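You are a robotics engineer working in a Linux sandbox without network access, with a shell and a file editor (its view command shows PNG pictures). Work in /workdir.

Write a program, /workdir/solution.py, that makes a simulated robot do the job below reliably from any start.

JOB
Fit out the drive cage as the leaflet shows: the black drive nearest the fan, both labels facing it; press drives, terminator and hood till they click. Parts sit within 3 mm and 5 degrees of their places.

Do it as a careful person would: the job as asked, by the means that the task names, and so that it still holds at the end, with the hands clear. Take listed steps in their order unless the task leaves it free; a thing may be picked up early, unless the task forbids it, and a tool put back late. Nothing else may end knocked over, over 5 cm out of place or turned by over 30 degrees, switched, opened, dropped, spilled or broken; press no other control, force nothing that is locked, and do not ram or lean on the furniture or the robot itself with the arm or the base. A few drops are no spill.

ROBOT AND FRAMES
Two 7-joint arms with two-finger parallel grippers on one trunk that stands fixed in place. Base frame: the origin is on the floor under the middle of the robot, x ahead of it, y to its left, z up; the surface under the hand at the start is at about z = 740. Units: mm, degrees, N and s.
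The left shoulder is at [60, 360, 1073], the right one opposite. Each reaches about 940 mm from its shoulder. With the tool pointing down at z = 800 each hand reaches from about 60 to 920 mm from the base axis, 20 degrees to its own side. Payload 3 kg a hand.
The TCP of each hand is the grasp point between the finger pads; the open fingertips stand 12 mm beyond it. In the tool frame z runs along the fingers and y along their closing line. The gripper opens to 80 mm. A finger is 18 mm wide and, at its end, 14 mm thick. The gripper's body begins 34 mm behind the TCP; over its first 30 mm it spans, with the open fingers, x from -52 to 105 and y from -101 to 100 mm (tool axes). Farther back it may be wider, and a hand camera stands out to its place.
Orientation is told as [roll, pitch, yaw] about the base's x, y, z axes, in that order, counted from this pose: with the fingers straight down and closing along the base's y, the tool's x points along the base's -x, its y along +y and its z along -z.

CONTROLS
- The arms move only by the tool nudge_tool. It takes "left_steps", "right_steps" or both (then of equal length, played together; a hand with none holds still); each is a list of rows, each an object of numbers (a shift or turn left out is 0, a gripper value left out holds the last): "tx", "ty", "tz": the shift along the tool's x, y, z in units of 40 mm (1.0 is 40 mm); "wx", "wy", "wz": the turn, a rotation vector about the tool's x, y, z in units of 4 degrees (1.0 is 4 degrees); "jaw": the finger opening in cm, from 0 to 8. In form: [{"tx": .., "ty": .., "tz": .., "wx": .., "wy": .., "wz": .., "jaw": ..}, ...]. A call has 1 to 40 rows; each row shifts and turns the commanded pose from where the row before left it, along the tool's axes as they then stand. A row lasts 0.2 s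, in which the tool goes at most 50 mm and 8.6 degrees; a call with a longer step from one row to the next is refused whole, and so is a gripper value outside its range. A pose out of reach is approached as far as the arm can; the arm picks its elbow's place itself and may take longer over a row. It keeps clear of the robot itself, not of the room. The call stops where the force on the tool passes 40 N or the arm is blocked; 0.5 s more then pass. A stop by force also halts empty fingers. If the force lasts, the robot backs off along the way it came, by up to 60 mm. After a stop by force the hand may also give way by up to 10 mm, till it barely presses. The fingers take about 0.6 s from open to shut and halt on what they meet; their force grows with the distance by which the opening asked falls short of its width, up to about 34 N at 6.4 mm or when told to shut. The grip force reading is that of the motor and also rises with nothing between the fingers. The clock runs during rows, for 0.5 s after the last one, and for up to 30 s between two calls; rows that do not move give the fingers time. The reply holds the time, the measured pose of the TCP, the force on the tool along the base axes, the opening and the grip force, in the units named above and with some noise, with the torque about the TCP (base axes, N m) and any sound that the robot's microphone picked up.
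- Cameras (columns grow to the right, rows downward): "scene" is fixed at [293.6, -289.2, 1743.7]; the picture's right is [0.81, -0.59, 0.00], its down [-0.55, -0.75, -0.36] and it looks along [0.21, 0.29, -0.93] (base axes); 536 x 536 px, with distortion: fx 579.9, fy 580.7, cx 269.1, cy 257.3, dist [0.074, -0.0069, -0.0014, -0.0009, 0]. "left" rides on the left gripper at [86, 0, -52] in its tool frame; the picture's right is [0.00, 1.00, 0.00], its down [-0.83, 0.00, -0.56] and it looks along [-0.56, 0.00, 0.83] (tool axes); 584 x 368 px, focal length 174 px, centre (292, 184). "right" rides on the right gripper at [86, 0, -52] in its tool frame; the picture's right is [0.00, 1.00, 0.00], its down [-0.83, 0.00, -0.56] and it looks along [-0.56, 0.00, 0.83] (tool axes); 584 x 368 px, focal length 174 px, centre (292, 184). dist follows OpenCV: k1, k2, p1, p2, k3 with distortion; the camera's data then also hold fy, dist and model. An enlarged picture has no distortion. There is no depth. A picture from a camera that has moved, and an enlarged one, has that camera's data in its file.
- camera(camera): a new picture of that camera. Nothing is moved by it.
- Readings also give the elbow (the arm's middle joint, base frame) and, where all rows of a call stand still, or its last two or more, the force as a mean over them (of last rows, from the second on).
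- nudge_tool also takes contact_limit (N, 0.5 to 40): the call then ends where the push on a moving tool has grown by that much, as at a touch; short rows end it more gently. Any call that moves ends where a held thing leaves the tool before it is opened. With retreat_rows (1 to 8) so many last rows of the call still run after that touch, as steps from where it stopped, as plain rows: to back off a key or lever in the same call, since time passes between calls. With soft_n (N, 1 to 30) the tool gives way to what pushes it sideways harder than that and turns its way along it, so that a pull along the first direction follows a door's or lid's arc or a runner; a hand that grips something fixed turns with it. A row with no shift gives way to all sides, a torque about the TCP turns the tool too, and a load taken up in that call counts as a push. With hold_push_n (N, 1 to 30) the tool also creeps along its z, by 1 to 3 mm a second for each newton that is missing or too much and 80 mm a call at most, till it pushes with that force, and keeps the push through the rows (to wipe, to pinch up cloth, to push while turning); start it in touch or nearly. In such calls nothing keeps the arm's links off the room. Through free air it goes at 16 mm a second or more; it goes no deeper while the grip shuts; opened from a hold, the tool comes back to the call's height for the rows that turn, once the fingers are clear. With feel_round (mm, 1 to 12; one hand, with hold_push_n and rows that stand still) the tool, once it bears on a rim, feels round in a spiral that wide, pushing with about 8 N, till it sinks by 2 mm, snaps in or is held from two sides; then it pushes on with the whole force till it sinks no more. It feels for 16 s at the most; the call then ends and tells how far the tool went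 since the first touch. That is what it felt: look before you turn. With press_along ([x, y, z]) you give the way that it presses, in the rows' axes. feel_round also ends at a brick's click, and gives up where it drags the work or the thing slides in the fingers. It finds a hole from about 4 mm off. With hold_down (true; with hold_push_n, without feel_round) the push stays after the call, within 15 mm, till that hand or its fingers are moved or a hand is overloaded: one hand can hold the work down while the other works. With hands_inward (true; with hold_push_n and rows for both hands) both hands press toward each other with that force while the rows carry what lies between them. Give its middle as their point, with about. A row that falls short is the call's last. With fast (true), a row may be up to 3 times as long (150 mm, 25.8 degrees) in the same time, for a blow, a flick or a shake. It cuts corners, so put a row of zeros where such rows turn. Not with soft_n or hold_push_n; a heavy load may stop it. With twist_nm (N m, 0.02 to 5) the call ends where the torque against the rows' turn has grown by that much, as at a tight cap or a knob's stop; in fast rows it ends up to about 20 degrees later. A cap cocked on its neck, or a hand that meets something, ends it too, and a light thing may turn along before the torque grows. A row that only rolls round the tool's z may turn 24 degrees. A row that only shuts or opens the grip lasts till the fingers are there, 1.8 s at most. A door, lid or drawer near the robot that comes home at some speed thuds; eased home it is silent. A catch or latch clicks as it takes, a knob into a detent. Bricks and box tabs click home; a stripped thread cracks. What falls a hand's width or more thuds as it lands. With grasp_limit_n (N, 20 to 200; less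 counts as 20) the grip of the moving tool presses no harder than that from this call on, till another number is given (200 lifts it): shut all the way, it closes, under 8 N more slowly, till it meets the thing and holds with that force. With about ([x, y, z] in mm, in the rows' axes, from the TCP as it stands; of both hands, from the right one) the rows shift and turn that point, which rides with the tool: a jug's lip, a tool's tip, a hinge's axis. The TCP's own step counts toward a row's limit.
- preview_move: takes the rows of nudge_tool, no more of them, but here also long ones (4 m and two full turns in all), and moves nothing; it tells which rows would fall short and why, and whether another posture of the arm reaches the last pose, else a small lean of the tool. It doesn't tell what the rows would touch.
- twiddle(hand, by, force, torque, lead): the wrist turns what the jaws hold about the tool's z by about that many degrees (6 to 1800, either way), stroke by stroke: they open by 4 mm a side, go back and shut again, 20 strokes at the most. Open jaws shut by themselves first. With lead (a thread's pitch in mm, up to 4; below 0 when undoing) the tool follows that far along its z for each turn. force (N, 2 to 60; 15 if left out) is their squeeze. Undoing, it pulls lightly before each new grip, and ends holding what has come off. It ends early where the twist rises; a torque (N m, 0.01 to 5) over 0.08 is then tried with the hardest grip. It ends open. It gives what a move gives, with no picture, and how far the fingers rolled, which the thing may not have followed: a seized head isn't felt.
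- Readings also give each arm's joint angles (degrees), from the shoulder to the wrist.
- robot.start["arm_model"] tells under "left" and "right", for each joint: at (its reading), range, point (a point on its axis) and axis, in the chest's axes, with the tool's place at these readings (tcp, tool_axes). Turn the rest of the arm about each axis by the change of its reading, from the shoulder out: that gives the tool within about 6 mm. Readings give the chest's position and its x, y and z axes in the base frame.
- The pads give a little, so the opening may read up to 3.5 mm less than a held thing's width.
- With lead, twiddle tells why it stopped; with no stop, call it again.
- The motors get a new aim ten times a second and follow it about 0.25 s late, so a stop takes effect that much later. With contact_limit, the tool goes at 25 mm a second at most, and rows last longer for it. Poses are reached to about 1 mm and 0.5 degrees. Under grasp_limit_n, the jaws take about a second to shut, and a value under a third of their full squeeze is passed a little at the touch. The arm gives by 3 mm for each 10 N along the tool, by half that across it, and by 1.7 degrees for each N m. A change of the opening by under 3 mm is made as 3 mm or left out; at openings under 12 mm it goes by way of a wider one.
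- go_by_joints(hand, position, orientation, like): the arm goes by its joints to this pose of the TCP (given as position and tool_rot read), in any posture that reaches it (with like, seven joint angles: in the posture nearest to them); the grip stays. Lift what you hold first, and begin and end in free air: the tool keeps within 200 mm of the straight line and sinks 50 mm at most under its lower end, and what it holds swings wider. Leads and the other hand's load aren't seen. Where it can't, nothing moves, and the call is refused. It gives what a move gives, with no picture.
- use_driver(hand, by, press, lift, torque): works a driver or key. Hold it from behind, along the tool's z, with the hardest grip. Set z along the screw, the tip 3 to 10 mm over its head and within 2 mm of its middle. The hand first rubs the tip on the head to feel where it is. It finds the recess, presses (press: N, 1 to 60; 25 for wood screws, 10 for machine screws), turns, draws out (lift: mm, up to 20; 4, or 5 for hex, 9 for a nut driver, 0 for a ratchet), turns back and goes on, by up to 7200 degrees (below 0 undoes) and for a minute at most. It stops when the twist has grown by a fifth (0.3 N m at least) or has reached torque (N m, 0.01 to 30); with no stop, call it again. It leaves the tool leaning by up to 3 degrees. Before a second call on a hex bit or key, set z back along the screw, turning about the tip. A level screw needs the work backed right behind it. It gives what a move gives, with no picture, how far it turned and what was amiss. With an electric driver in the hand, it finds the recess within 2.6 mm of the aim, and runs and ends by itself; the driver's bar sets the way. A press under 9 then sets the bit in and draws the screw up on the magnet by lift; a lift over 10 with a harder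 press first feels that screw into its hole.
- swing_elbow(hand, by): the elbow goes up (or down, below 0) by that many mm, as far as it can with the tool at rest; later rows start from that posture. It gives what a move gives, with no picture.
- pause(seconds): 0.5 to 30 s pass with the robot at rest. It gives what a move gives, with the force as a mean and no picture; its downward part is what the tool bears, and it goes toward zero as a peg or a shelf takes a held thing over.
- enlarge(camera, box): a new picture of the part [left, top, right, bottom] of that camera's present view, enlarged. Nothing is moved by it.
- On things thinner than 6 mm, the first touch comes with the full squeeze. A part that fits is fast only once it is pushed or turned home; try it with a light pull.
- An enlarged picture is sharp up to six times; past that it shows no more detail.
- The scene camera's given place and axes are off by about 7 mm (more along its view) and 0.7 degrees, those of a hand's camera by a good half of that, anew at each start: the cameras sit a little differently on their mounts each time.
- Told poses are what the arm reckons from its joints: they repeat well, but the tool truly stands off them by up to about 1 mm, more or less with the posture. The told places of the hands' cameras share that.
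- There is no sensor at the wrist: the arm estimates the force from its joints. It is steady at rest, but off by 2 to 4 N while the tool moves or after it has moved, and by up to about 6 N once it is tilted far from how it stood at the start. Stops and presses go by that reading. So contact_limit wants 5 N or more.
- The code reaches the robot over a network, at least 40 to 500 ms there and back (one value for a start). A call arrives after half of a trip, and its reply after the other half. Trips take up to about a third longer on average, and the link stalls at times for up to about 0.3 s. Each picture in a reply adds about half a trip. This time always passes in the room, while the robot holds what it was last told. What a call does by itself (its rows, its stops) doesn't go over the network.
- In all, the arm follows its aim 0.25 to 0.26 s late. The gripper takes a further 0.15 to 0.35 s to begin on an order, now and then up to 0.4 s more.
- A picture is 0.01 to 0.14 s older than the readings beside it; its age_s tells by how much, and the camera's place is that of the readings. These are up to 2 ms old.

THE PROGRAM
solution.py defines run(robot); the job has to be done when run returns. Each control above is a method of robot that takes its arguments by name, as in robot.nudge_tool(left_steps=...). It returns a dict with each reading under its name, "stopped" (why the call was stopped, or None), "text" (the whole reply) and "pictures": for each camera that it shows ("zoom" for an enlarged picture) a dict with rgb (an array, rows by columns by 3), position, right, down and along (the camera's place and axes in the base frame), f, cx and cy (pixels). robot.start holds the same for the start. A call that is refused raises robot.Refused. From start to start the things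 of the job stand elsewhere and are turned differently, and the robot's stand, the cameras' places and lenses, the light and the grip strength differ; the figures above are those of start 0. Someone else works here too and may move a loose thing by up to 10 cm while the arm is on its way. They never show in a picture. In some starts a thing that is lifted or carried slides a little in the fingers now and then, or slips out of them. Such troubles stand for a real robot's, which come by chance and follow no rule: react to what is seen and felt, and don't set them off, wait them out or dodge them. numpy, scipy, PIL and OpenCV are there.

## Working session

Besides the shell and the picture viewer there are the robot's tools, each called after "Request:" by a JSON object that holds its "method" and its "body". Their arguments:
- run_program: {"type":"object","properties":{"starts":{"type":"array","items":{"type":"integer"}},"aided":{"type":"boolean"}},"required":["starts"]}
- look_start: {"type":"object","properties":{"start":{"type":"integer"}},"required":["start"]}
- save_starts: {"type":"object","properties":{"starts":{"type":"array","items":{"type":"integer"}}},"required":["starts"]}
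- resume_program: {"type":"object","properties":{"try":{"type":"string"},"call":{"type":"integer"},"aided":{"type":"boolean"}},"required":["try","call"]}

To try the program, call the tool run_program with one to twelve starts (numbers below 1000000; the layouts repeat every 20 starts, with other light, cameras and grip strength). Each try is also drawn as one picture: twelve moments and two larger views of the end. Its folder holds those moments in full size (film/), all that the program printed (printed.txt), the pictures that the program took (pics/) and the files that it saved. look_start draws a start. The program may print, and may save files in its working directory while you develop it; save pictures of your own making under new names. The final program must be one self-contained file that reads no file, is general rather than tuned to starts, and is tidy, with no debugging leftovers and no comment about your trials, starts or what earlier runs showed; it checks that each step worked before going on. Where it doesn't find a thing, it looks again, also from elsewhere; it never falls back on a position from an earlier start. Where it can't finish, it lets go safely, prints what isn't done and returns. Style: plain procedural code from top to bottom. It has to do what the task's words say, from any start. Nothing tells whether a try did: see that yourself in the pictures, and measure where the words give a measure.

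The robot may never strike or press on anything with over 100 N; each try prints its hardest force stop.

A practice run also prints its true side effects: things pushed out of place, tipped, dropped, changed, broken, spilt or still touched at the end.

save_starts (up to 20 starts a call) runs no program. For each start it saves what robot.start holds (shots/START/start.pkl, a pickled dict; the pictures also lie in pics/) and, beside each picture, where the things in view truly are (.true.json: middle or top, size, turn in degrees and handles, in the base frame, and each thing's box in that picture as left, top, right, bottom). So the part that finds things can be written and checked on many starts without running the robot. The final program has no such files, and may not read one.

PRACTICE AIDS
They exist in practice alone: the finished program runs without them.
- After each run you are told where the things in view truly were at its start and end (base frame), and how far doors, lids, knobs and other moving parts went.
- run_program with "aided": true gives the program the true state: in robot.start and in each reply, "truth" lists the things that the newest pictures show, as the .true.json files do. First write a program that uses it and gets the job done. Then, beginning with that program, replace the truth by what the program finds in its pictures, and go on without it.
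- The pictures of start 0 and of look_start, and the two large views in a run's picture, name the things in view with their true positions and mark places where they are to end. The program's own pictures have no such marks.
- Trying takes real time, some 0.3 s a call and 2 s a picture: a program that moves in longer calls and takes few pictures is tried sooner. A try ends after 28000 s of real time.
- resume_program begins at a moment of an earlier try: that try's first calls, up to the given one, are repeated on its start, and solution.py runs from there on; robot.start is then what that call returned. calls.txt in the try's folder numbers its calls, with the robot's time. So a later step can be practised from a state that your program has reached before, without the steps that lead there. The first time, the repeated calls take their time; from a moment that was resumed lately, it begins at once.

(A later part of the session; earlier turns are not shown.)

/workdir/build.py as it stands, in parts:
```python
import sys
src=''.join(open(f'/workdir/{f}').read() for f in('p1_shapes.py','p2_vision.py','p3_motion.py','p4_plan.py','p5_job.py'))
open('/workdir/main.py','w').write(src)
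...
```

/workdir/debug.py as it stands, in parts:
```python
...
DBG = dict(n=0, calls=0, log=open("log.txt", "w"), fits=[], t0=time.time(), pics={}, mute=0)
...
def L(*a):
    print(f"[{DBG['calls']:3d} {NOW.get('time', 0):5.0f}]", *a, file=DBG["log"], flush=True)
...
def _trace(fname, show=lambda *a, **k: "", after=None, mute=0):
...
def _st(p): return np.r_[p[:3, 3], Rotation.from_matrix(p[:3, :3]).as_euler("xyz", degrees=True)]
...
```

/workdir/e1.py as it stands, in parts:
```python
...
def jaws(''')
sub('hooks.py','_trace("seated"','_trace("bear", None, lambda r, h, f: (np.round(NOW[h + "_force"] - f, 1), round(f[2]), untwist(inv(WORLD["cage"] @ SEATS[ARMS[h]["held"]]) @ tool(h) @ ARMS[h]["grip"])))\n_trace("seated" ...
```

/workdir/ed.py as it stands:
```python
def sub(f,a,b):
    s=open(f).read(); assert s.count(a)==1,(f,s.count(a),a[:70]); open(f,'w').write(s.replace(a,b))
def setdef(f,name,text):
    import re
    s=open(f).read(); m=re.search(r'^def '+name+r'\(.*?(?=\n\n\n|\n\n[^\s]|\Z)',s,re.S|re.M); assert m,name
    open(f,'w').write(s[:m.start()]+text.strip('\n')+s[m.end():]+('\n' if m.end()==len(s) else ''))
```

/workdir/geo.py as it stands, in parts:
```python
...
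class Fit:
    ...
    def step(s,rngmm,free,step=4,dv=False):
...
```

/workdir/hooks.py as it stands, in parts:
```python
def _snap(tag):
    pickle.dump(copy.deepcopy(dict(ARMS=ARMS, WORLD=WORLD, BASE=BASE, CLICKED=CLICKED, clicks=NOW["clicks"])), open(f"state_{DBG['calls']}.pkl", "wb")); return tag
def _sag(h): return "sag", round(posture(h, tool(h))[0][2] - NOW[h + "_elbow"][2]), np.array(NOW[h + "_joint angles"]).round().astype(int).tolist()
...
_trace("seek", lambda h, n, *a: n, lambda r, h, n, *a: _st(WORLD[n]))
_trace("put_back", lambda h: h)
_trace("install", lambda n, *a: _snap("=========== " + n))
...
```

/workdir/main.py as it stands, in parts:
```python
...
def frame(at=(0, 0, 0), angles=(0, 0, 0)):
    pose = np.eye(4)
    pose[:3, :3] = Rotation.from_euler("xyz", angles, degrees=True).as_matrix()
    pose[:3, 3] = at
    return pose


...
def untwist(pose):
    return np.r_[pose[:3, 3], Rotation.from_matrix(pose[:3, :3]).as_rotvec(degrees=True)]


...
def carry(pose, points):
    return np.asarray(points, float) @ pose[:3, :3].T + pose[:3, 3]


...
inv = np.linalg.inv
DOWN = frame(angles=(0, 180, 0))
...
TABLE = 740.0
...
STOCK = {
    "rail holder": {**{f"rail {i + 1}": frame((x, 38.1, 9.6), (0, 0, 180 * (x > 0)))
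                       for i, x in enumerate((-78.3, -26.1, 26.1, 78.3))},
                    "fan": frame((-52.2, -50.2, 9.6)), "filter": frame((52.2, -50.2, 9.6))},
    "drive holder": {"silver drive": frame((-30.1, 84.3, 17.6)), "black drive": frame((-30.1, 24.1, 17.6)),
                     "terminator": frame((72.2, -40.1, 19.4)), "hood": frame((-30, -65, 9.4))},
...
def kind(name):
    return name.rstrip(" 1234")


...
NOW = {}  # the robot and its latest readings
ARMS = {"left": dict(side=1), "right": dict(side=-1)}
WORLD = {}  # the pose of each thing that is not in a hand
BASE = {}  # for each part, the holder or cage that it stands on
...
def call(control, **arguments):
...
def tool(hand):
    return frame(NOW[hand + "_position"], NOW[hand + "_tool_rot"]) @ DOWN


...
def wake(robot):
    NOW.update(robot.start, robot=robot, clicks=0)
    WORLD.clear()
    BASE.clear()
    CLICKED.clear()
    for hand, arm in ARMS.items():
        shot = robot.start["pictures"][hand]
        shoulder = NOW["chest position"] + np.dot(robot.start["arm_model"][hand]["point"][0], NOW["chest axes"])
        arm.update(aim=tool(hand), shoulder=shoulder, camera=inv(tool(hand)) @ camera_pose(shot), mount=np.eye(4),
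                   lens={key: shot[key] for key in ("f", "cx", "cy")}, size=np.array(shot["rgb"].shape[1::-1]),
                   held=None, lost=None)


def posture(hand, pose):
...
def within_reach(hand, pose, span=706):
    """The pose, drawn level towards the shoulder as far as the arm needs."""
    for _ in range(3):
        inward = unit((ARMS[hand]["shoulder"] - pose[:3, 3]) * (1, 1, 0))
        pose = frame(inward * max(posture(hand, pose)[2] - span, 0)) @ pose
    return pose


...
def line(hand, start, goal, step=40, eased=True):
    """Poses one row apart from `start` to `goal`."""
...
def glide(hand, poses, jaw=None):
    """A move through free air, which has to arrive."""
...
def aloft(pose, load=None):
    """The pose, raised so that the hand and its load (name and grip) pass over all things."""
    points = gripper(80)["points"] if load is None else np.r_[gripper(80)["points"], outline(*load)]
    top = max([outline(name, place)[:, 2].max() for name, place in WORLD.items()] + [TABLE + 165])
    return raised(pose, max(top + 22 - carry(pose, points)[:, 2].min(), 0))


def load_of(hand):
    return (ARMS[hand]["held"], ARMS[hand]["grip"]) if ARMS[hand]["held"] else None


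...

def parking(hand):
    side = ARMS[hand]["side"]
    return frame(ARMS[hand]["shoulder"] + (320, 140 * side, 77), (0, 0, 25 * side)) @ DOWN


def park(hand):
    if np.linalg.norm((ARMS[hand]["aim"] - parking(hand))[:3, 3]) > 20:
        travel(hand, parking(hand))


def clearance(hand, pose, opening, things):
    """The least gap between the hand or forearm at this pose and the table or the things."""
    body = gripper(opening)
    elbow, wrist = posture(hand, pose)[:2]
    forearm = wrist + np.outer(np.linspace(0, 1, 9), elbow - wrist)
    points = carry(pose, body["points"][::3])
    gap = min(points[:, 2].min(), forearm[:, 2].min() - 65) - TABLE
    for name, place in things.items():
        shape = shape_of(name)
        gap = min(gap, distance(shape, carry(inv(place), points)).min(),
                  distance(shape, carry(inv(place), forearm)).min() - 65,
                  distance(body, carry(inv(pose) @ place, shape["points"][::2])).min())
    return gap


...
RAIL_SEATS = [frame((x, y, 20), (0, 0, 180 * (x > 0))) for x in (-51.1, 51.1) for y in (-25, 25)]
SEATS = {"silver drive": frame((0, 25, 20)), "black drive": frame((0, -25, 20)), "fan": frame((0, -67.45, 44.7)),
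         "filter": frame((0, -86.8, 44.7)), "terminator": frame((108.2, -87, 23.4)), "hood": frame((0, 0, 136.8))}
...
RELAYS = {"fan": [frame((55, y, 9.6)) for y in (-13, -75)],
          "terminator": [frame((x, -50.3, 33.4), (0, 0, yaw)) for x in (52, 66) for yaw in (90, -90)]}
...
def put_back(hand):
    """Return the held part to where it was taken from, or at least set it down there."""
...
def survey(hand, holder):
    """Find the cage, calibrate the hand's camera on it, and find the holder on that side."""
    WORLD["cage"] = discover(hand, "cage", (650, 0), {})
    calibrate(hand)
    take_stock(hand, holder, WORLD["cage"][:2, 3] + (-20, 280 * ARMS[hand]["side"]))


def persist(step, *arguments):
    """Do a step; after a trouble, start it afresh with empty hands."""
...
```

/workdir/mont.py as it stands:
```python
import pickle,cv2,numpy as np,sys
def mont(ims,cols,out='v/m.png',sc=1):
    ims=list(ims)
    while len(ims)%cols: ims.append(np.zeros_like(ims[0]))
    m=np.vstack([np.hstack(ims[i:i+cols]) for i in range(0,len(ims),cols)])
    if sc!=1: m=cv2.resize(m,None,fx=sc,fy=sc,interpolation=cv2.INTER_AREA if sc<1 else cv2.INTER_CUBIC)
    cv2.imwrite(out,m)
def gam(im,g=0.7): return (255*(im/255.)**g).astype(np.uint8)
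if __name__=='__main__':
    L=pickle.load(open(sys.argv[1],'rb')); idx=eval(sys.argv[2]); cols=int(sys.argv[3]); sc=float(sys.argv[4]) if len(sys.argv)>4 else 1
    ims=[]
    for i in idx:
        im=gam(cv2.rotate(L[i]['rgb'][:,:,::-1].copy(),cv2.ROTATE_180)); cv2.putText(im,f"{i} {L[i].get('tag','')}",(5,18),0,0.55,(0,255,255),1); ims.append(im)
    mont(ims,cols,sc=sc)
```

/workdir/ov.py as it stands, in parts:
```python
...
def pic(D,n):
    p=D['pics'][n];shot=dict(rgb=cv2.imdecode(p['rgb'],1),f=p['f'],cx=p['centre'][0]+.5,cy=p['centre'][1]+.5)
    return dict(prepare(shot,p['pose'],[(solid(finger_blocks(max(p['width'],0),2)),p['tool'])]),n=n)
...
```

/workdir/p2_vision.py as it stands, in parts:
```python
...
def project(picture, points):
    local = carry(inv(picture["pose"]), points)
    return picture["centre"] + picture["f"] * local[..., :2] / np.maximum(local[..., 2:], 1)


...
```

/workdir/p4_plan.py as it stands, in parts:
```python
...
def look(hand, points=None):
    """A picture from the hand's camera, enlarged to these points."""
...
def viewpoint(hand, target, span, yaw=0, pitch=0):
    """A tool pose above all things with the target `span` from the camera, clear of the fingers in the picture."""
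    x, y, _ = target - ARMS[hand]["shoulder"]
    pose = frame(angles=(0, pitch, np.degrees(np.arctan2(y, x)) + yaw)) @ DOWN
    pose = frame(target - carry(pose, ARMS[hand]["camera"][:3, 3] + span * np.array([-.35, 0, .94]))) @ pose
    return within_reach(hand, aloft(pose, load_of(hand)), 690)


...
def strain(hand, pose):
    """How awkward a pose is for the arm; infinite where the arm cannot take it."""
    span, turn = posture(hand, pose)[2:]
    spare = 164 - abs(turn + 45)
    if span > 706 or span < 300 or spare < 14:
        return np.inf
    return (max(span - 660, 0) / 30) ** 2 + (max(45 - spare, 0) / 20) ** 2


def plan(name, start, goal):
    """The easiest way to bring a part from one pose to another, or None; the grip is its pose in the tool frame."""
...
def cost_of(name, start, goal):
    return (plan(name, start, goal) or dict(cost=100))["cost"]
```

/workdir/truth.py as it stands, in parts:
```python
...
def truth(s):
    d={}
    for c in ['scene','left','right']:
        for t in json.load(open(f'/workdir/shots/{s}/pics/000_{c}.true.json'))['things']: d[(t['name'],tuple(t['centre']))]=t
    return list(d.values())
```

```bash
cd /workdir && rm -f RESUME && cat > e3.py <<'E'
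from ed import *
f='p3_motion.py'
setdef(f,'travel','''
def straighten(hand):
    """Turns of the hand draw the elbow aside; bring it back to the top, with the tool where it is."""
    joints, (x, y, _) = np.array(NOW[hand + "_joint angles"]), tool(hand)[:3, 3] - ARMS[hand]["shoulder"]
    if abs(joints[2]) > 15:
        joints[[0, 2]] = np.degrees(np.arctan2(y, x)), 0
        call("go_by_joints", hand=hand, position=NOW[hand + "_position"], orientation=NOW[hand + "_tool_rot"],
             like=joints.tolist())
        ARMS[hand]["aim"] = tool(hand)


def travel(hand, goal, jaw=None):
    """Up and across to above the goal, with the other arm out of the way. Empty fingers take the opening."""
    start, load = ARMS[hand]["aim"], load_of(hand)
    if not np.allclose(goal, parking(hand)):
        park(OTHER[hand])
    up = within_reach(hand, aloft(start, load))
    path = [] if np.allclose(start, up, atol=.5) else line(hand, start, up)
    if not load:
        if path:
            glide(hand, path)
        straighten(hand)
        path = []
    for pose in line(hand, up, aloft(goal, load), 36):
        path += line(hand, ([ARMS[hand]["aim"]] + path)[-1], within_reach(hand, aloft(pose, load)), 48, False)
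    glide(hand, path, None if load else jaw)
    if not load:
        straighten(hand)
''')
setdef(f,'parking','''
def parking(hand):
    """The left hand waits out to its side, the right one short of the wall."""
    shoulder = ARMS[hand]["shoulder"]
    aside = 280 if hand == "left" else NOW["wall"] + 190 - shoulder[1]
    return frame(shoulder + (0, 0, 77), (0, 0, np.degrees(np.arcsin(aside / 480)))) @ frame((480, 0, 0)) @ DOWN
''')
sub(f,'WORLD = {}  #','OTHER = {"left": "right", "right": "left"}\nWORLD = {}  #')
sub(f,'''                   held=None, lost=None)
''','''                   held=None, lost=None)
    NOW["wall"] = ARMS["right"]["shoulder"][1] - 190  # the y beyond which the room is not taken to be free
''')
sub(f,'''    gap = min(points[:, 2].min(), forearm[:, 2].min() - 65) - TABLE
''','''    gap = (np.minimum(points.min(0), forearm.min(0) - 65)[1:] - (NOW["wall"], TABLE)).min()
''')
sub(f,'forearm at this pose and the table or the things','forearm at this pose and the table, the wall or the things')
f='p4_plan.py'
sub(f,'''    return within_reach(hand, aloft(pose, load_of(hand)), 690)''','''    pose[1, 3] = max(pose[1, 3], NOW["wall"] + 150)
    return within_reach(hand, aloft(pose, load_of(hand)), 690)''')
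sub(f,'''    if span > 706 or span < 300 or spare < 14:''','''    apart = ARMS[hand]["side"] * (pose - parking(OTHER[hand]))[1, 3]
    if span > 706 or span < 300 or spare < 14 or apart < 260:''')
sub('p5_job.py','''(-20, 280 * ARMS[hand]["side"]))
''','''(-20, 280 * ARMS[hand]["side"]))
    if hand == "right":
        NOW["wall"] = WORLD[holder][1, 3] - 340
''')
sub('hooks.py','_trace("put_back"','_trace("straighten", None, lambda r, h: _sag(h)) if 0 else None\n_trace("put_back"')
E
python3 e3.py && cat >> hooks.py <<'E'
# ---- practice drops: /workdir/DROPS holds a python expression -> set of names, given rng
if os.path.exists("/workdir/DROPS"):
    _follow, _insert, _wake = follow, insert, wake
    def wake(robot):
        _wake(robot)
        DBG["rng"] = rng = np.random.default_rng(int(abs(hash(tuple(np.round(robot.start["pictures"]["left"]["position"], 2)))) % 2**31))
        DBG["drops"] = set(eval(open("/workdir/DROPS").read(), dict(globals(), rng=rng))); L("DROPS", DBG["drops"])
    def insert(hand, base, seat):
        if ARMS[hand]["held"] in DBG.get("drops", ()):
            DBG["drops"].remove(ARMS[hand]["held"]); DBG["frac"] = DBG["rng"].uniform(.2, 1.15)
        return _insert(hand, base, seat)
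    def follow(hand, poses, jaw=None, **o):
        if DBG.get("frac") and ARMS[hand]["held"]:
            k = min(int(DBG.pop("frac") * len(poses)), len(poses)); L("DROP at row", k, "of", len(poses))
            poses = (list(poses) + [poses[-1]] * 4)[:k + 4]; arm = ARMS[hand]
            for first in range(0, len(poses), 40):
                batch = poses[first:first + 40]
                rows = [dict(zip(("tx", "ty", "tz", "wx", "wy", "wz"), (untwist(inv(a) @ b) / (40, 40, 40, 4, 4, 4)).tolist())) for a, b in zip([arm["aim"]] + batch, batch)]
                if first <= k - 1 < first + 40: rows[k - 1 - first]["jaw"] = min(arm["width"] / 10 + .8, 8)
                call("nudge_tool", **{hand + "_steps": rows}); arm["aim"] = batch[-1]
            return _follow(hand, [arm["aim"]], 0)
        return _follow(hand, poses, jaw, **o)
if os.path.exists("/workdir/COLLECT"):
    def persist(step, *a):
        try: return step(*a)
        except Trouble as e:
            for hand, arm in ARMS.items():
                if arm["held"]: put_back(hand)
                if arm["lost"]:
                    (name, pose), arm["lost"] = arm["lost"], None
                    _snap(""); first = DBG["n"] + 1; spot = np.r_[pose[:2, 3], TABLE]; world = dict(WORLD)
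                    for yaw, pitch, span in ((0, 0, 400), (-50, -10, 380), (50, -10, 380), (0, 20, 380)):
                        travel(hand, viewpoint(hand, spot, span, yaw, pitch), 80)
                        look(hand, spot + np.array(list(itertools.product((-150, 150), (-150, 150), (0, 100)))))
                    DBG["fits"].append(dict(who="lost", name=name, guess=pose, pose=pose, share=0, pics=list(range(first, DBG["n"] + 1)), scene=[], world=world, goal=arm["goal"], base=dict(BASE), wall=NOW["wall"], hand=hand))
                    WORLD.pop(name); L("LOST", name, _st(pose))
E
cat > DROPS <<'E'
["rail 2","rail 3","rail 4","filter","terminator","fan","hood", "silver drive", "black drive"] if rng.random()<.6 else ["black drive","fan","filter","terminator","hood"]
E
touch COLLECT; python3 build.py dev; cat > tp4.py <<'E'
from main import *
from truth import truth
import pickle
class R: pass
def setup(s):
    r=R();r.start=pickle.load(open(f'/workdir/shots/{s}/start.pkl','rb'));wake(r)
    T={}
    for t in truth(s): T[t['name']]=t
    P=lambda t,z:frame((*t['centre'][:2],z),(0,0,t['yaw']))
    WORLD['cage']=P(T['drive cage'],TABLE)@frame((-25,32,0))
    WORLD['drive holder']=P(T['drive holder'],TABLE)
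    WORLD['rail holder']=P(T['rail holder'],TABLE) if 'rail holder' in T else {3:frame((670,290,740),(0,0,-90)),8:frame((601,198,740),(0,0,-99)),12:frame((677,189,740),(0,0,-92))}[s]
    for h,st in STOCK.items():
        for n,p in st.items(): WORLD[n]=WORLD[h]@p;BASE[n]=h
    WORLD['hood']=P(T['cage hood'],749.5)
    if 'fan cassette' in T: WORLD['fan']=P(T['fan cassette'],749.6)
    NOW['wall']=WORLD['drive holder'][1,3]-340
def seats_for():
    rails=[f'rail {i}' for i in(1,2,3,4)]
    costs=np.array([[cost_of(n,WORLD[n],WORLD['cage']@s) for s in RAIL_SEATS] for n in rails])
    return {rails[i]:RAIL_SEATS[j] for i,j in zip(*linear_sum_assignment((costs+1)**2))}|SEATS
if __name__=='__main__':
  for s in range(20):
    setup(s);out=f'{s:2d} '
    for n,seat in seats_for().items():
        g=WORLD['cage']@seat
        if n=='hood': g=min((g,g@frame(angles=(0,0,180))),key=lambda g:cost_of(n,WORLD[n],g))
        w=plan(n,WORLD[n],g)
        if w is None and n in RELAYS:
            c=min(cost_of(n,WORLD[n],WORLD['rail holder']@p)+cost_of(n,WORLD['rail holder']@p,g) for p in RELAYS[n]);out+=f'relay{c:4.1f} '
        else: out+=f"{w['hand'][0]}{w['cost']:4.1f} " if w else 'NONE '
        WORLD[n]=g
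    print(out)
E
time python3 tp4.py
```

```text
 0 l 0.0 l 0.0 l 0.0 r 0.0 r 1.1 r 1.2 r 0.4 r 0.0 relay 0.3 r 0.0 
 1 l 0.0 l 1.0 l 1.6 r 2.3 r 0.5 r 0.0 l 0.0 l 0.0 r 0.0 r 0.0 
 2 l 0.4 l 1.6 r 2.5 r 1.4 r 1.1 r 0.0 l 0.1 l 0.0 r 0.0 r 0.0 
 3 l 0.3 l 0.0 l 0.0 l 0.8 r 1.7 r 2.8 l 1.7 l 2.8 relay 5.2 r 0.0 
 4 l 0.0 l 0.5 r 0.0 r 0.0 r 0.0 r 0.0 l 0.0 l 0.0 r 0.0 r 0.0 
 5 l 2.6 l 3.7 r 4.6 r 2.7 r 1.6 r 0.0 r 3.6 r 0.4 r 1.8 r 0.0 
 6 l 0.0 l 0.0 l 0.0 l 0.0 r 0.0 r 0.0 l 0.9 r 0.0 r 0.0 r 0.0 
 7 l 0.0 l 0.0 l 0.0 l 0.0 r 0.0 r 0.0 l 0.0 l 0.0 r 0.0 r 0.0 
 8 l 0.0 l 0.0 l 1.1 r 0.4 r 0.0 r 0.0 l 0.0 l 0.0 r 0.0 r 0.0 
 9 l 1.0 l 0.5 l 0.0 l 0.0 r 0.0 r 0.0 l 0.0 l 0.0 r 0.0 r 0.0 
10 l 0.0 l 0.0 l 0.0 l 0.0 r 1.5 r 0.4 l 0.0 l 0.0 r 0.0 r 0.2 
11 l 0.7 l 0.0 l 0.0 r 0.0 r 0.0 r 0.0 r 0.5 r 0.0 r 0.1 r 0.0 
12 l 0.7 l 1.8 r 4.8 r 2.6 r 0.1 r 0.1 relay 0.3 r 1.9 r 0.9 r 0.0 
13 l 0.0 l 0.0 l 0.0 l 0.0 r 2.0 r 2.2 l 0.0 l 0.0 relay 1.0 r 0.0 
14 l 0.2 l 0.0 r 0.5 r 0.0 r 0.0 r 0.0 l 0.0 l 0.0 r 0.0 r 0.0 
15 l 0.0 l 0.0 l 0.0 l 0.0 r 0.0 r 0.0 l 0.0 r 1.0 r 0.0 r 0.0 
16 l 0.0 l 0.0 l 0.0 r 0.0 r 0.5 r 0.5 l 0.0 l 0.0 r 1.4 r 0.0 
17 l 0.0 l 0.0 l 0.0 l 0.0 r 0.0 r 0.0 l 0.0 l 0.0 r 0.0 r 0.0 
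18 l 1.2 l 0.5 l 0.0 r 0.0 r 0.0 r 0.0 l 0.0 l 0.0 r 0.0 r 0.0 
19 l 0.1 l 1.0 r 3.7 r 1.3 r 1.3 r 1.3 relay 0.0 r 0.2 r 2.8 r 0.0 
real	0m40.575s
user	0m40.821s
sys	0m0.197s
```

Request:
{"method": "run_program", "body": {"starts": [40,41,42,43,45,46,50,53,54,55], "aided": true}}

```text
start 40: the program ran to its end; ended at 547 s after 298 calls; force stops 0; side effects: cage terminator on the floor; cage black drive was dropped, not set down; cage fan was dropped, not set down; cage silver drive was dropped, not set down; picture: runs/019_start40/film.png
truly, at the start (base frame, mm): drive cage middle [627.0, -92.0, 812.0], turned 69.0 degrees; guide rail middle [594.0, 268.0, 823.0], turned 91.0 degrees; guide rail middle [595.0, 216.0, 823.0], turned 91.0 degrees; guide rail middle [596.0, 164.0, 823.0], turned -89.0 degrees; guide rail middle [597.0, 112.0, 823.0], turned -89.0 degrees; fan cassette middle [507.0, 240.0, 801.0], turned -89.0 degrees; dust filter middle [509.0, 136.0, 801.0], turned -89.0 degrees; silver disk drive middle [657.0, -335.0, 828.0], turned -93.0 degrees; black disk drive middle [598.0, -331.0, 828.0], turned -93.0 degrees; terminator middle [528.0, -429.0, 771.0], turned -93.0 degrees; cage hood middle [508.0, -326.0, 777.0], turned -93.0 degrees; drive holder middle [572.0, -360.0, 765.0], turned -93.0 degrees; rail holder middle [558.0, 189.0, 762.0], turned -89.0 degrees; drive cage leaflet middle [898.0, 25.0, 873.0], turned -92.0 degrees
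truly, at the end (base frame, mm): drive cage middle [627.0, -92.0, 812.0], turned 69.0 degrees; guide rail middle [547.0, -143.0, 833.0], turned -111.0 degrees; guide rail middle [702.0, 302.0, 744.0], turned 78.0 degrees; guide rail middle [583.0, -47.0, 833.0], turned 69.0 degrees; guide rail middle [591.0, -19.0, 819.0], turned -111.0 degrees; fan cassette middle [462.0, 263.0, 768.0], turned -144.0 degrees; dust filter middle [669.0, -135.0, 836.0], turned 69.0 degrees; silver disk drive middle [529.0, -175.0, 792.0], turned 70.0 degrees; black disk drive middle [619.0, -246.0, 791.0], turned -136.0 degrees; terminator middle [161.0, -632.0, 8.0], turned -60.0 degrees; cage hood middle [587.0, -108.0, 908.0], turned -112.0 degrees; drive holder middle [571.0, -360.0, 765.0], turned -93.0 degrees
The cage is fitted out.
real s 507 pics 85 clicks 0

start 41: the program ran to its end; ended at 524 s after 299 calls; force stops 0; side effects: none; picture: runs/019_start41/film.png
truly, at the start (base frame, mm): drive cage middle [674.0, -81.0, 812.0], turned -91.0 degrees; guide rail middle [714.0, 266.0, 823.0], turned 83.0 degrees; guide rail middle [708.0, 215.0, 823.0], turned 83.0 degrees; guide rail middle [701.0, 163.0, 823.0], turned -97.0 degrees; guide rail middle [695.0, 112.0, 823.0], turned -97.0 degrees; fan cassette middle [623.0, 251.0, 801.0], turned -97.0 degrees; dust filter middle [611.0, 148.0, 801.0], turned -97.0 degrees; silver disk drive middle [742.0, -290.0, 828.0], turned -79.0 degrees; black disk drive middle [683.0, -302.0, 828.0], turned -79.0 degrees; terminator middle [640.0, -415.0, 771.0], turned -79.0 degrees; cage hood middle [557.0, -288.0, 775.0], turned -79.0 degrees; rail holder middle [667.0, 194.0, 762.0], turned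 -97.0 degrees; drive holder middle [665.0, -336.0, 765.0], turned -79.0 degrees
truly, at the end (base frame, mm): drive cage middle [674.0, -81.0, 812.0], turned -91.0 degrees; guide rail middle [692.0, 23.0, 811.0], turned 89.0 degrees; guide rail middle [790.0, 80.0, 744.0], turned 21.0 degrees; guide rail middle [567.0, 20.0, 749.0], turned -1.0 degrees; guide rail middle [765.0, 48.0, 751.0], turned -4.0 degrees; fan cassette middle [672.0, 230.0, 786.0], turned 173.0 degrees; dust filter middle [602.0, 79.0, 769.0], turned 169.0 degrees; silver disk drive middle [742.0, -290.0, 828.0], turned -79.0 degrees; black disk drive middle [682.0, -56.0, 831.0], turned -91.0 degrees; terminator middle [638.0, -390.0, 769.0], turned -79.0 degrees; cage hood middle [564.0, -290.0, 775.0], turned -84.0 degrees
The cage is fitted out.
real s 465 pics 90 clicks 0

start 42: the program ran to its end; ended at 558 s after 290 calls; force stops 0; side effects: cage black drive was dropped, not set down; cage silver drive was dropped, not set down; cage hood was dropped, not set down; picture: runs/019_start42/film.png
truly, at the start (base frame, mm): drive cage middle [693.0, -99.0, 812.0], turned -84.0 degrees; guide rail middle [708.0, 218.0, 823.0], turned 90.0 degrees; guide rail middle [708.0, 166.0, 823.0], turned 90.0 degrees; guide rail middle [708.0, 114.0, 823.0], turned -90.0 degrees; guide rail middle [708.0, 62.0, 823.0], turned -90.0 degrees; fan cassette middle [620.0, 192.0, 801.0], turned -90.0 degrees; dust filter middle [620.0, 88.0, 801.0], turned -90.0 degrees; silver disk drive middle [740.0, -354.0, 828.0], turned -97.0 degrees; black disk drive middle [681.0, -346.0, 828.0], turned -97.0 degrees; terminator middle [605.0, -440.0, 771.0], turned -97.0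 degrees; cage hood middle [536.0, -333.0, 777.0], turned 72.0 degrees; drive holder middle [653.0, -373.0, 765.0], turned -97.0 degrees; rail holder middle [670.0, 140.0, 762.0], turned -90.0 degrees
truly, at the end (base frame, mm): drive cage middle [693.0, -98.0, 812.0], turned -84.0 degrees; guide rail middle [693.0, -21.0, 833.0], turned 96.0 degrees; guide rail middle [711.0, 271.0, 770.0], turned -90.0 degrees; guide rail middle [697.0, -112.0, 833.0], turned -124.0 degrees; guide rail middle [726.0, -221.0, 749.0], turned 96.0 degrees; fan cassette middle [620.0, 195.0, 807.0], turned -90.0 degrees; dust filter middle [515.0, -46.0, 743.0], turned 167.0 degrees; silver disk drive middle [821.0, -259.0, 768.0], turned -148.0 degrees; black disk drive middle [625.0, -235.0, 776.0], turned -141.0 degrees; terminator middle [627.0, -129.0, 766.0], turned -128.0 degrees; cage hood middle [614.0, -204.0, 815.0], turned 84.0 degrees
The cage is fitted out.
real s 540 pics 89 clicks 0

start 43: the program ran to its end; ended at 477 s after 268 calls; force stops 0; side effects: cage hood on the floor; cage hood was dropped, not set down; cage fan was dropped, not set down; cage black drive was dropped, not set down; cage silver drive was dropped, not set down; picture: runs/019_start43/film.png
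truly, at the start (base frame, mm): drive cage middle [727.0, 30.0, 812.0], turned 74.0 degrees; guide rail middle [708.0, 368.0, 823.0], turned 90.0 degrees; guide rail middle [708.0, 316.0, 823.0], turned 90.0 degrees; guide rail middle [708.0, 264.0, 823.0], turned -90.0 degrees; guide rail middle [708.0, 212.0, 823.0], turned -90.0 degrees; fan cassette middle [620.0, 342.0, 801.0], turned -90.0 degrees; dust filter middle [620.0, 238.0, 801.0], turned -90.0 degrees; silver disk drive middle [774.0, -200.0, 828.0], turned -85.0 degrees; black disk drive middle [714.0, -206.0, 828.0], turned -85.0 degrees; terminator middle [660.0, -313.0, 771.0], turned -85.0 degrees; cage hood middle [625.0, -214.0, 777.0], turned -85.0 degrees; rail holder middle [670.0, 290.0, 762.0], turned -90.0 degrees; drive holder middle [693.0, -238.0, 765.0], turned -85.0 degrees
truly, at the end (base frame, mm): drive cage middle [727.0, 30.0, 812.0], turned 74.0 degrees; guide rail middle [733.0, 81.0, 819.0], turned 74.0 degrees; guide rail middle [712.0, 149.0, 762.0], turned 61.0 degrees; guide rail middle [651.0, -11.0, 833.0], turned -124.0 degrees; guide rail middle [699.0, -42.0, 833.0], turned -106.0 degrees; fan cassette middle [521.0, 167.0, 752.0], turned -177.0 degrees; dust filter middle [715.0, 134.0, 767.0], turned 164.0 degrees; silver disk drive middle [775.0, -200.0, 828.0], turned -85.0 degrees; black disk drive middle [659.0, -136.0, 784.0], turned 1.0 degrees; terminator middle [583.0, -113.0, 748.0], turned 119.0 degrees; cage hood middle [423.0, 79.0, 27.0], turned 131.0 degrees
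The cage is fitted out.
real s 472 pics 86 clicks 0

start 45: the program ran to its end; ended at 439 s after 237 calls; force stops 0; side effects: none; picture: runs/019_start45/film.png
truly, at the start (base frame, mm): drive cage middle [759.0, -144.0, 812.0], turned -12.0 degrees; guide rail middle [753.0, 218.0, 823.0], turned 88.0 degrees; guide rail middle [751.0, 166.0, 823.0], turned 88.0 degrees; guide rail middle [749.0, 114.0, 823.0], turned -92.0 degrees; guide rail middle [747.0, 62.0, 823.0], turned -92.0 degrees; fan cassette middle [664.0, 196.0, 801.0], turned -92.0 degrees; dust filter middle [660.0, 92.0, 801.0], turned -92.0 degrees; silver disk drive middle [806.0, -376.0, 828.0], turned -86.0 degrees; black disk drive middle [747.0, -380.0, 828.0], turned -86.0 degrees; terminator middle [690.0, -487.0, 771.0], turned -86.0 degrees; cage hood middle [629.0, -379.0, 777.0], turned 105.0 degrees; rail holder middle [712.0, 142.0, 762.0], turned -92.0 degrees; drive holder middle [725.0, -412.0, 765.0], turned -86.0 degrees
truly, at the end (base frame, mm): drive cage middle [759.0, -144.0, 812.0], turned -12.0 degrees; guide rail middle [697.0, -71.0, 833.0], turned 168.0 degrees; guide rail middle [559.0, -248.0, 744.0], turned 36.0 degrees; guide rail middle [755.0, 76.0, 822.0], turned -87.0 degrees; guide rail middle [747.0, 60.0, 823.0], turned -92.0 degrees; fan cassette middle [595.0, 217.0, 764.0], turned -50.0 degrees; dust filter middle [734.0, -192.0, 876.0], turned -15.0 degrees; silver disk drive middle [877.0, -211.0, 765.0], turned -13.0 degrees; black disk drive middle [833.0, -274.0, 800.0], turned 77.0 degrees; terminator middle [690.0, -488.0, 771.0], turned -86.0 degrees; cage hood middle [629.0, -380.0, 777.0], turned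 105.0 degrees
Giving up: the right arm did not arrive (out of reach).
Not done: terminator, hood.
real s 463 pics 72 clicks 0

start 46: the program ran to its end; ended at 512 s after 305 calls; force stops 0; side effects: none; picture: runs/019_start46/film.png
truly, at the start (base frame, mm): drive cage middle [605.0, -65.0, 812.0], turned -7.0 degrees; guide rail middle [594.0, 316.0, 823.0], turned 80.0 degrees; guide rail middle [585.0, 265.0, 823.0], turned 80.0 degrees; guide rail middle [576.0, 213.0, 823.0], turned -100.0 degrees; guide rail middle [566.0, 162.0, 823.0], turned -100.0 degrees; fan cassette middle [503.0, 306.0, 801.0], turned -100.0 degrees; dust filter middle [484.0, 204.0, 801.0], turned -100.0 degrees; silver disk drive middle [635.0, -259.0, 828.0], turned -90.0 degrees; black disk drive middle [575.0, -258.0, 828.0], turned -90.0 degrees; terminator middle [511.0, -360.0, 771.0], turned -90.0 degrees; cage hood middle [485.0, -258.0, 777.0], turned -90.0 degrees; rail holder middle [543.0, 246.0, 762.0], turned -100.0 degrees; drive holder middle [551.0, -288.0, 765.0], turned -90.0 degrees; drive cage leaflet middle [897.0, -48.0, 873.0], turned -89.0 degrees
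truly, at the end (base frame, mm): drive cage middle [605.0, -65.0, 812.0], turned -7.0 degrees; guide rail middle [632.0, -62.0, 833.0], turned -7.0 degrees; guide rail middle [638.0, -12.0, 833.0], turned -7.0 degrees; guide rail middle [530.0, -48.0, 833.0], turned 171.0 degrees; guide rail middle [566.0, 166.0, 823.0], turned -100.0 degrees; fan cassette middle [417.0, 323.0, 756.0], turned -100.0 degrees; dust filter middle [533.0, 87.0, 790.0], turned -63.0 degrees; silver disk drive middle [592.0, 122.0, 816.0], turned 32.0 degrees; black disk drive middle [640.0, -169.0, 834.0], turned -29.0 degrees; terminator middle [511.0, -360.0, 771.0], turned -90.0 degrees; cage hood middle [401.0, -44.0, 767.0], turned -145.0 degrees; drive holder middle [551.0, -288.0, 765.0], turned -90.0 degrees
The cage is fitted out.
real s 487 pics 85 clicks 0

start 50: the program ran to its end; ended at 544 s after 283 calls; force stops 0; side effects: none; picture: runs/019_start50/film.png
truly, at the start (base frame, mm): drive cage middle [621.0, 80.0, 812.0], turned -101.0 degrees; guide rail middle [630.0, 420.0, 823.0], turned 97.0 degrees; guide rail middle [636.0, 369.0, 823.0], turned 97.0 degrees; guide rail middle [642.0, 317.0, 823.0], turned -83.0 degrees; guide rail middle [648.0, 265.0, 823.0], turned -83.0 degrees; fan cassette middle [545.0, 384.0, 801.0], turned -83.0 degrees; dust filter middle [557.0, 281.0, 801.0], turned -83.0 degrees; silver disk drive middle [718.0, -146.0, 828.0], turned -85.0 degrees; black disk drive middle [658.0, -151.0, 828.0], turned -85.0 degrees; terminator middle [603.0, -258.0, 771.0], turned -85.0 degrees; cage hood middle [528.0, -116.0, 775.0], turned -175.0 degrees; rail holder middle [601.0, 339.0, 762.0], turned -83.0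 degrees; drive holder middle [636.0, -183.0, 765.0], turned -85.0 degrees
truly, at the end (base frame, mm): drive cage middle [621.0, 80.0, 812.0], turned -101.0 degrees; guide rail middle [642.0, 154.0, 833.0], turned 79.0 degrees; guide rail middle [691.0, 145.0, 833.0], turned 79.0 degrees; guide rail middle [623.0, 53.0, 833.0], turned -101.0 degrees; guide rail middle [672.0, 44.0, 833.0], turned -101.0 degrees; fan cassette middle [693.0, 219.0, 774.0], turned -156.0 degrees; dust filter middle [566.0, 119.0, 877.0], turned -128.0 degrees; silver disk drive middle [682.0, 94.0, 830.0], turned -101.0 degrees; black disk drive middle [664.0, -229.0, 835.0], turned 95.0 degrees; terminator middle [603.0, -258.0, 771.0], turned -85.0 degrees; cage hood middle [457.0, -131.0, 767.0], turned 160.0 degrees; drive holder middle [637.0, -183.0, 765.0], turned -85.0 degrees
The cage is fitted out.
real s 556 pics 78 clicks 1

start 53: the program ran to its end; ended at 583 s after 319 calls; force stops 0; side effects: none; picture: runs/019_start53/film.png
truly, at the start (base frame, mm): drive cage middle [585.0, 55.0, 812.0], turned 94.0 degrees; guide rail middle [587.0, 417.0, 823.0], turned 78.0 degrees; guide rail middle [577.0, 366.0, 823.0], turned 78.0 degrees; guide rail middle [566.0, 315.0, 823.0], turned -102.0 degrees; guide rail middle [555.0, 264.0, 823.0], turned -102.0 degrees; fan cassette middle [496.0, 409.0, 801.0], turned -102.0 degrees; dust filter middle [474.0, 308.0, 801.0], turned -102.0 degrees; silver disk drive middle [653.0, -173.0, 828.0], turned -85.0 degrees; black disk drive middle [593.0, -179.0, 828.0], turned -85.0 degrees; terminator middle [539.0, -286.0, 771.0], turned -85.0 degrees; cage hood middle [446.0, -193.0, 777.0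], turned -118.0 degrees; rail holder middle [534.0, 348.0, 762.0], turned -102.0 degrees; drive holder middle [572.0, -211.0, 765.0], turned -85.0 degrees
truly, at the end (base frame, mm): drive cage middle [585.0, 55.0, 812.0], turned 94.0 degrees; guide rail middle [583.0, -21.0, 833.0], turned -86.0 degrees; guide rail middle [572.0, 14.0, 825.0], turned -155.0 degrees; guide rail middle [576.0, 81.0, 833.0], turned 94.0 degrees; guide rail middle [545.0, 224.0, 786.0], turned 172.0 degrees; fan cassette middle [622.0, 33.0, 836.0], turned 94.0 degrees; dust filter middle [636.0, 29.0, 873.0], turned 110.0 degrees; silver disk drive middle [530.0, 26.0, 830.0], turned 94.0 degrees; black disk drive middle [585.0, -108.0, 793.0], turned 5.0 degrees; terminator middle [476.0, 296.0, 786.0], turned 168.0 degrees; cage hood middle [530.0, -57.0, 851.0], turned -120.0 degrees; drive holder middle [572.0, -211.0, 765.0], turned -85.0 degrees
The cage is fitted out.
real s 603 pics 85 clicks 1

start 54: the program ran to its end; ended at 608 s after 325 calls; force stops 0; side effects: none; picture: runs/019_start54/film.png
truly, at the start (base frame, mm): drive cage middle [579.0, -60.0, 812.0], turned 164.0 degrees; guide rail middle [588.0, 269.0, 823.0], turned 88.0 degrees; guide rail middle [586.0, 217.0, 823.0], turned 88.0 degrees; guide rail middle [584.0, 165.0, 823.0], turned -92.0 degrees; guide rail middle [583.0, 113.0, 823.0], turned -92.0 degrees; fan cassette middle [499.0, 246.0, 801.0], turned -92.0 degrees; dust filter middle [496.0, 142.0, 801.0], turned -92.0 degrees; silver disk drive middle [650.0, -324.0, 828.0], turned -88.0 degrees; black disk drive middle [590.0, -326.0, 828.0], turned -88.0 degrees; terminator middle [530.0, -430.0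, 771.0], turned -88.0 degrees; cage hood middle [445.0, -301.0, 774.0], turned 53.0 degrees; rail holder middle [547.0, 193.0, 762.0], turned -92.0 degrees; drive holder middle [568.0, -357.0, 765.0], turned -88.0 degrees
truly, at the end (base frame, mm): drive cage middle [579.0, -59.0, 812.0], turned 164.0 degrees; guide rail middle [552.0, -59.0, 833.0], turned 164.0 degrees; guide rail middle [596.0, -87.0, 811.0], turned 157.0 degrees; guide rail middle [546.0, 228.0, 754.0], turned 83.0 degrees; guide rail middle [682.0, 143.0, 744.0], turned 131.0 degrees; fan cassette middle [499.0, 247.0, 801.0], turned -92.0 degrees; dust filter middle [733.0, -23.0, 747.0], turned -72.0 degrees; silver disk drive middle [486.0, -203.0, 753.0], turned -83.0 degrees; black disk drive middle [621.0, 24.0, 815.0], turned 164.0 degrees; terminator middle [524.0, -287.0, 769.0], turned -123.0 degrees; cage hood middle [594.0, -97.0, 905.0], turned 164.0 degrees; drive holder middle [567.0, -358.0, 765.0], turned -88.0 degrees
The cage is fitted out.
real s 555 pics 91 clicks 0

start 55: the program ran to its end; ended at 611 s after 311 calls; force stops 0; side effects: none; picture: runs/019_start55/film.png
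truly, at the start (base frame, mm): drive cage middle [590.0, 29.0, 812.0], turned -19.0 degrees; guide rail middle [617.0, 360.0, 823.0], turned 70.0 degrees; guide rail middle [599.0, 311.0, 823.0], turned 70.0 degrees; guide rail middle [581.0, 262.0, 823.0], turned -110.0 degrees; guide rail middle [563.0, 213.0, 823.0], turned -110.0 degrees; fan cassette middle [563.0, 369.0, 801.0], turned 78.0 degrees; dust filter middle [490.0, 268.0, 801.0], turned -110.0 degrees; silver disk drive middle [660.0, -206.0, 828.0], turned -83.0 degrees; black disk drive middle [600.0, -212.0, 828.0], turned -83.0 degrees; terminator middle [548.0, -321.0, 771.0], turned -83.0 degrees; cage hood middle [511.0, -223.0, 777.0], turned -83.0 degrees; drive holder middle [580.0, -245.0, 765.0], turned -83.0 degrees; rail holder middle [555.0, 300.0, 762.0], turned -110.0 degrees; drive cage leaflet middle [903.0, -36.0, 873.0], turned -80.0 degrees
truly, at the end (base frame, mm): drive cage middle [590.0, 29.0, 812.0], turned -19.0 degrees; guide rail middle [617.0, 26.0, 833.0], turned -19.0 degrees; guide rail middle [633.0, 74.0, 833.0], turned -19.0 degrees; guide rail middle [520.0, 60.0, 833.0], turned 161.0 degrees; guide rail middle [536.0, 108.0, 833.0], turned 161.0 degrees; fan cassette middle [485.0, -270.0, 762.0], turned 163.0 degrees; dust filter middle [457.0, 42.0, 748.0], turned 178.0 degrees; silver disk drive middle [585.0, 91.0, 830.0], turned -19.0 degrees; black disk drive middle [519.0, -90.0, 781.0], turned -164.0 degrees; terminator middle [430.0, -455.0, 748.0], turned -79.0 degrees; cage hood middle [507.0, -170.0, 800.0], turned -16.0 degrees; drive holder middle [580.0, -245.0, 765.0], turned -83.0 degrees
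The cage is fitted out.
real s 625 pics 85 clicks 1
```

```bash
cd /workdir && cat > lost.py <<'E'
from ov import *
TN={'rail':'guide rail','fan':'fan cassette','filter':'dust filter','terminator':'terminator','hood':'cage hood','black drive':'black disk drive','silver drive':'silver disk drive'}
def cases():
    out=[]
    for d in sorted(glob.glob('/workdir/runs/019*')):
        run=d.split('/')[-1];D=load(run);dropped=[]
        for F in D['fits']:
            if F['who']!='lost': continue
            k=kind(F['name']);T={tuple(t['centre']):t for n in F['pics'][::-1] for t in D['pics'][n]['truth'] if t['name']==TN[k]}
            known=[carry(p,(0,0,73)) for n,p in F['world'].items() if kind(n)==k and n!=F['name']]+[c for kk,c in dropped if kk==k]
            ts=[t for c,t in T.items() if all(np.linalg.norm(np.subtract(c,q))>12 for q in known)] if k=='rail' else list(T.values())
            t=ts[0] if ts else None
            if t: dropped.append((k,np.array(t['centre'])))
            out.append(dict(F,run=run,t=t,P={n:D['pics'][n] for n in F['pics']}))
    return out
if __name__=='__main__':
    C=cases();pickle.dump(C,open('lost.pkl','wb'));print(len(C))
    for out,kinds in (('v/a.png',['rail','terminator']),('v/b.png',['fan','filter','hood']),('v/c.png',['black drive','silver drive'])):
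        ims=[]
        for k in kinds:
            for i,c in enumerate(C):
                if kind(c['name'])!=k: continue
                t=c['t'];P=pic(dict(pics=c['P']),c['pics'][0]);ctr=np.array(t['centre'] if t else c['pose'][:3,3])
                px=project(P,ctr[None])[0];r=P['f']*105/np.linalg.norm(ctr-P['pose'][:3,3])
                M=np.array([[-100/r,0,100+px[0]*100/r],[0,-100/r,100+px[1]*100/r]])
                im=cv2.warpAffine(gam(P['rgb'][:,:,::-1].copy()),M,(200,200),flags=cv2.INTER_CUBIC)
                cv2.putText(im,f"{i} {k[:4]} "+(f"t{t['tilt']} {t['foot_top_z'][0]-740:.0f}-{t['foot_top_z'][1]-740:.0f}" if t else '?'),(3,14),0,.45,(0,255,255),1);ims.append(im)
        mont(ims,8,out)
E
python3 lost.py; grep -h "TROUBLE in install" runs/019*/log.txt | grep -v slipped | cut -c1-200; grep -B8 "TROUBLE in install the right" runs/019_start45/log.txt | cut -c1-200 | tail -9
```

```text
78
[130   232] TROUBLE in install the fingers missed the rail 4
[256   487] TROUBLE in install the right hand met something on its way down
```

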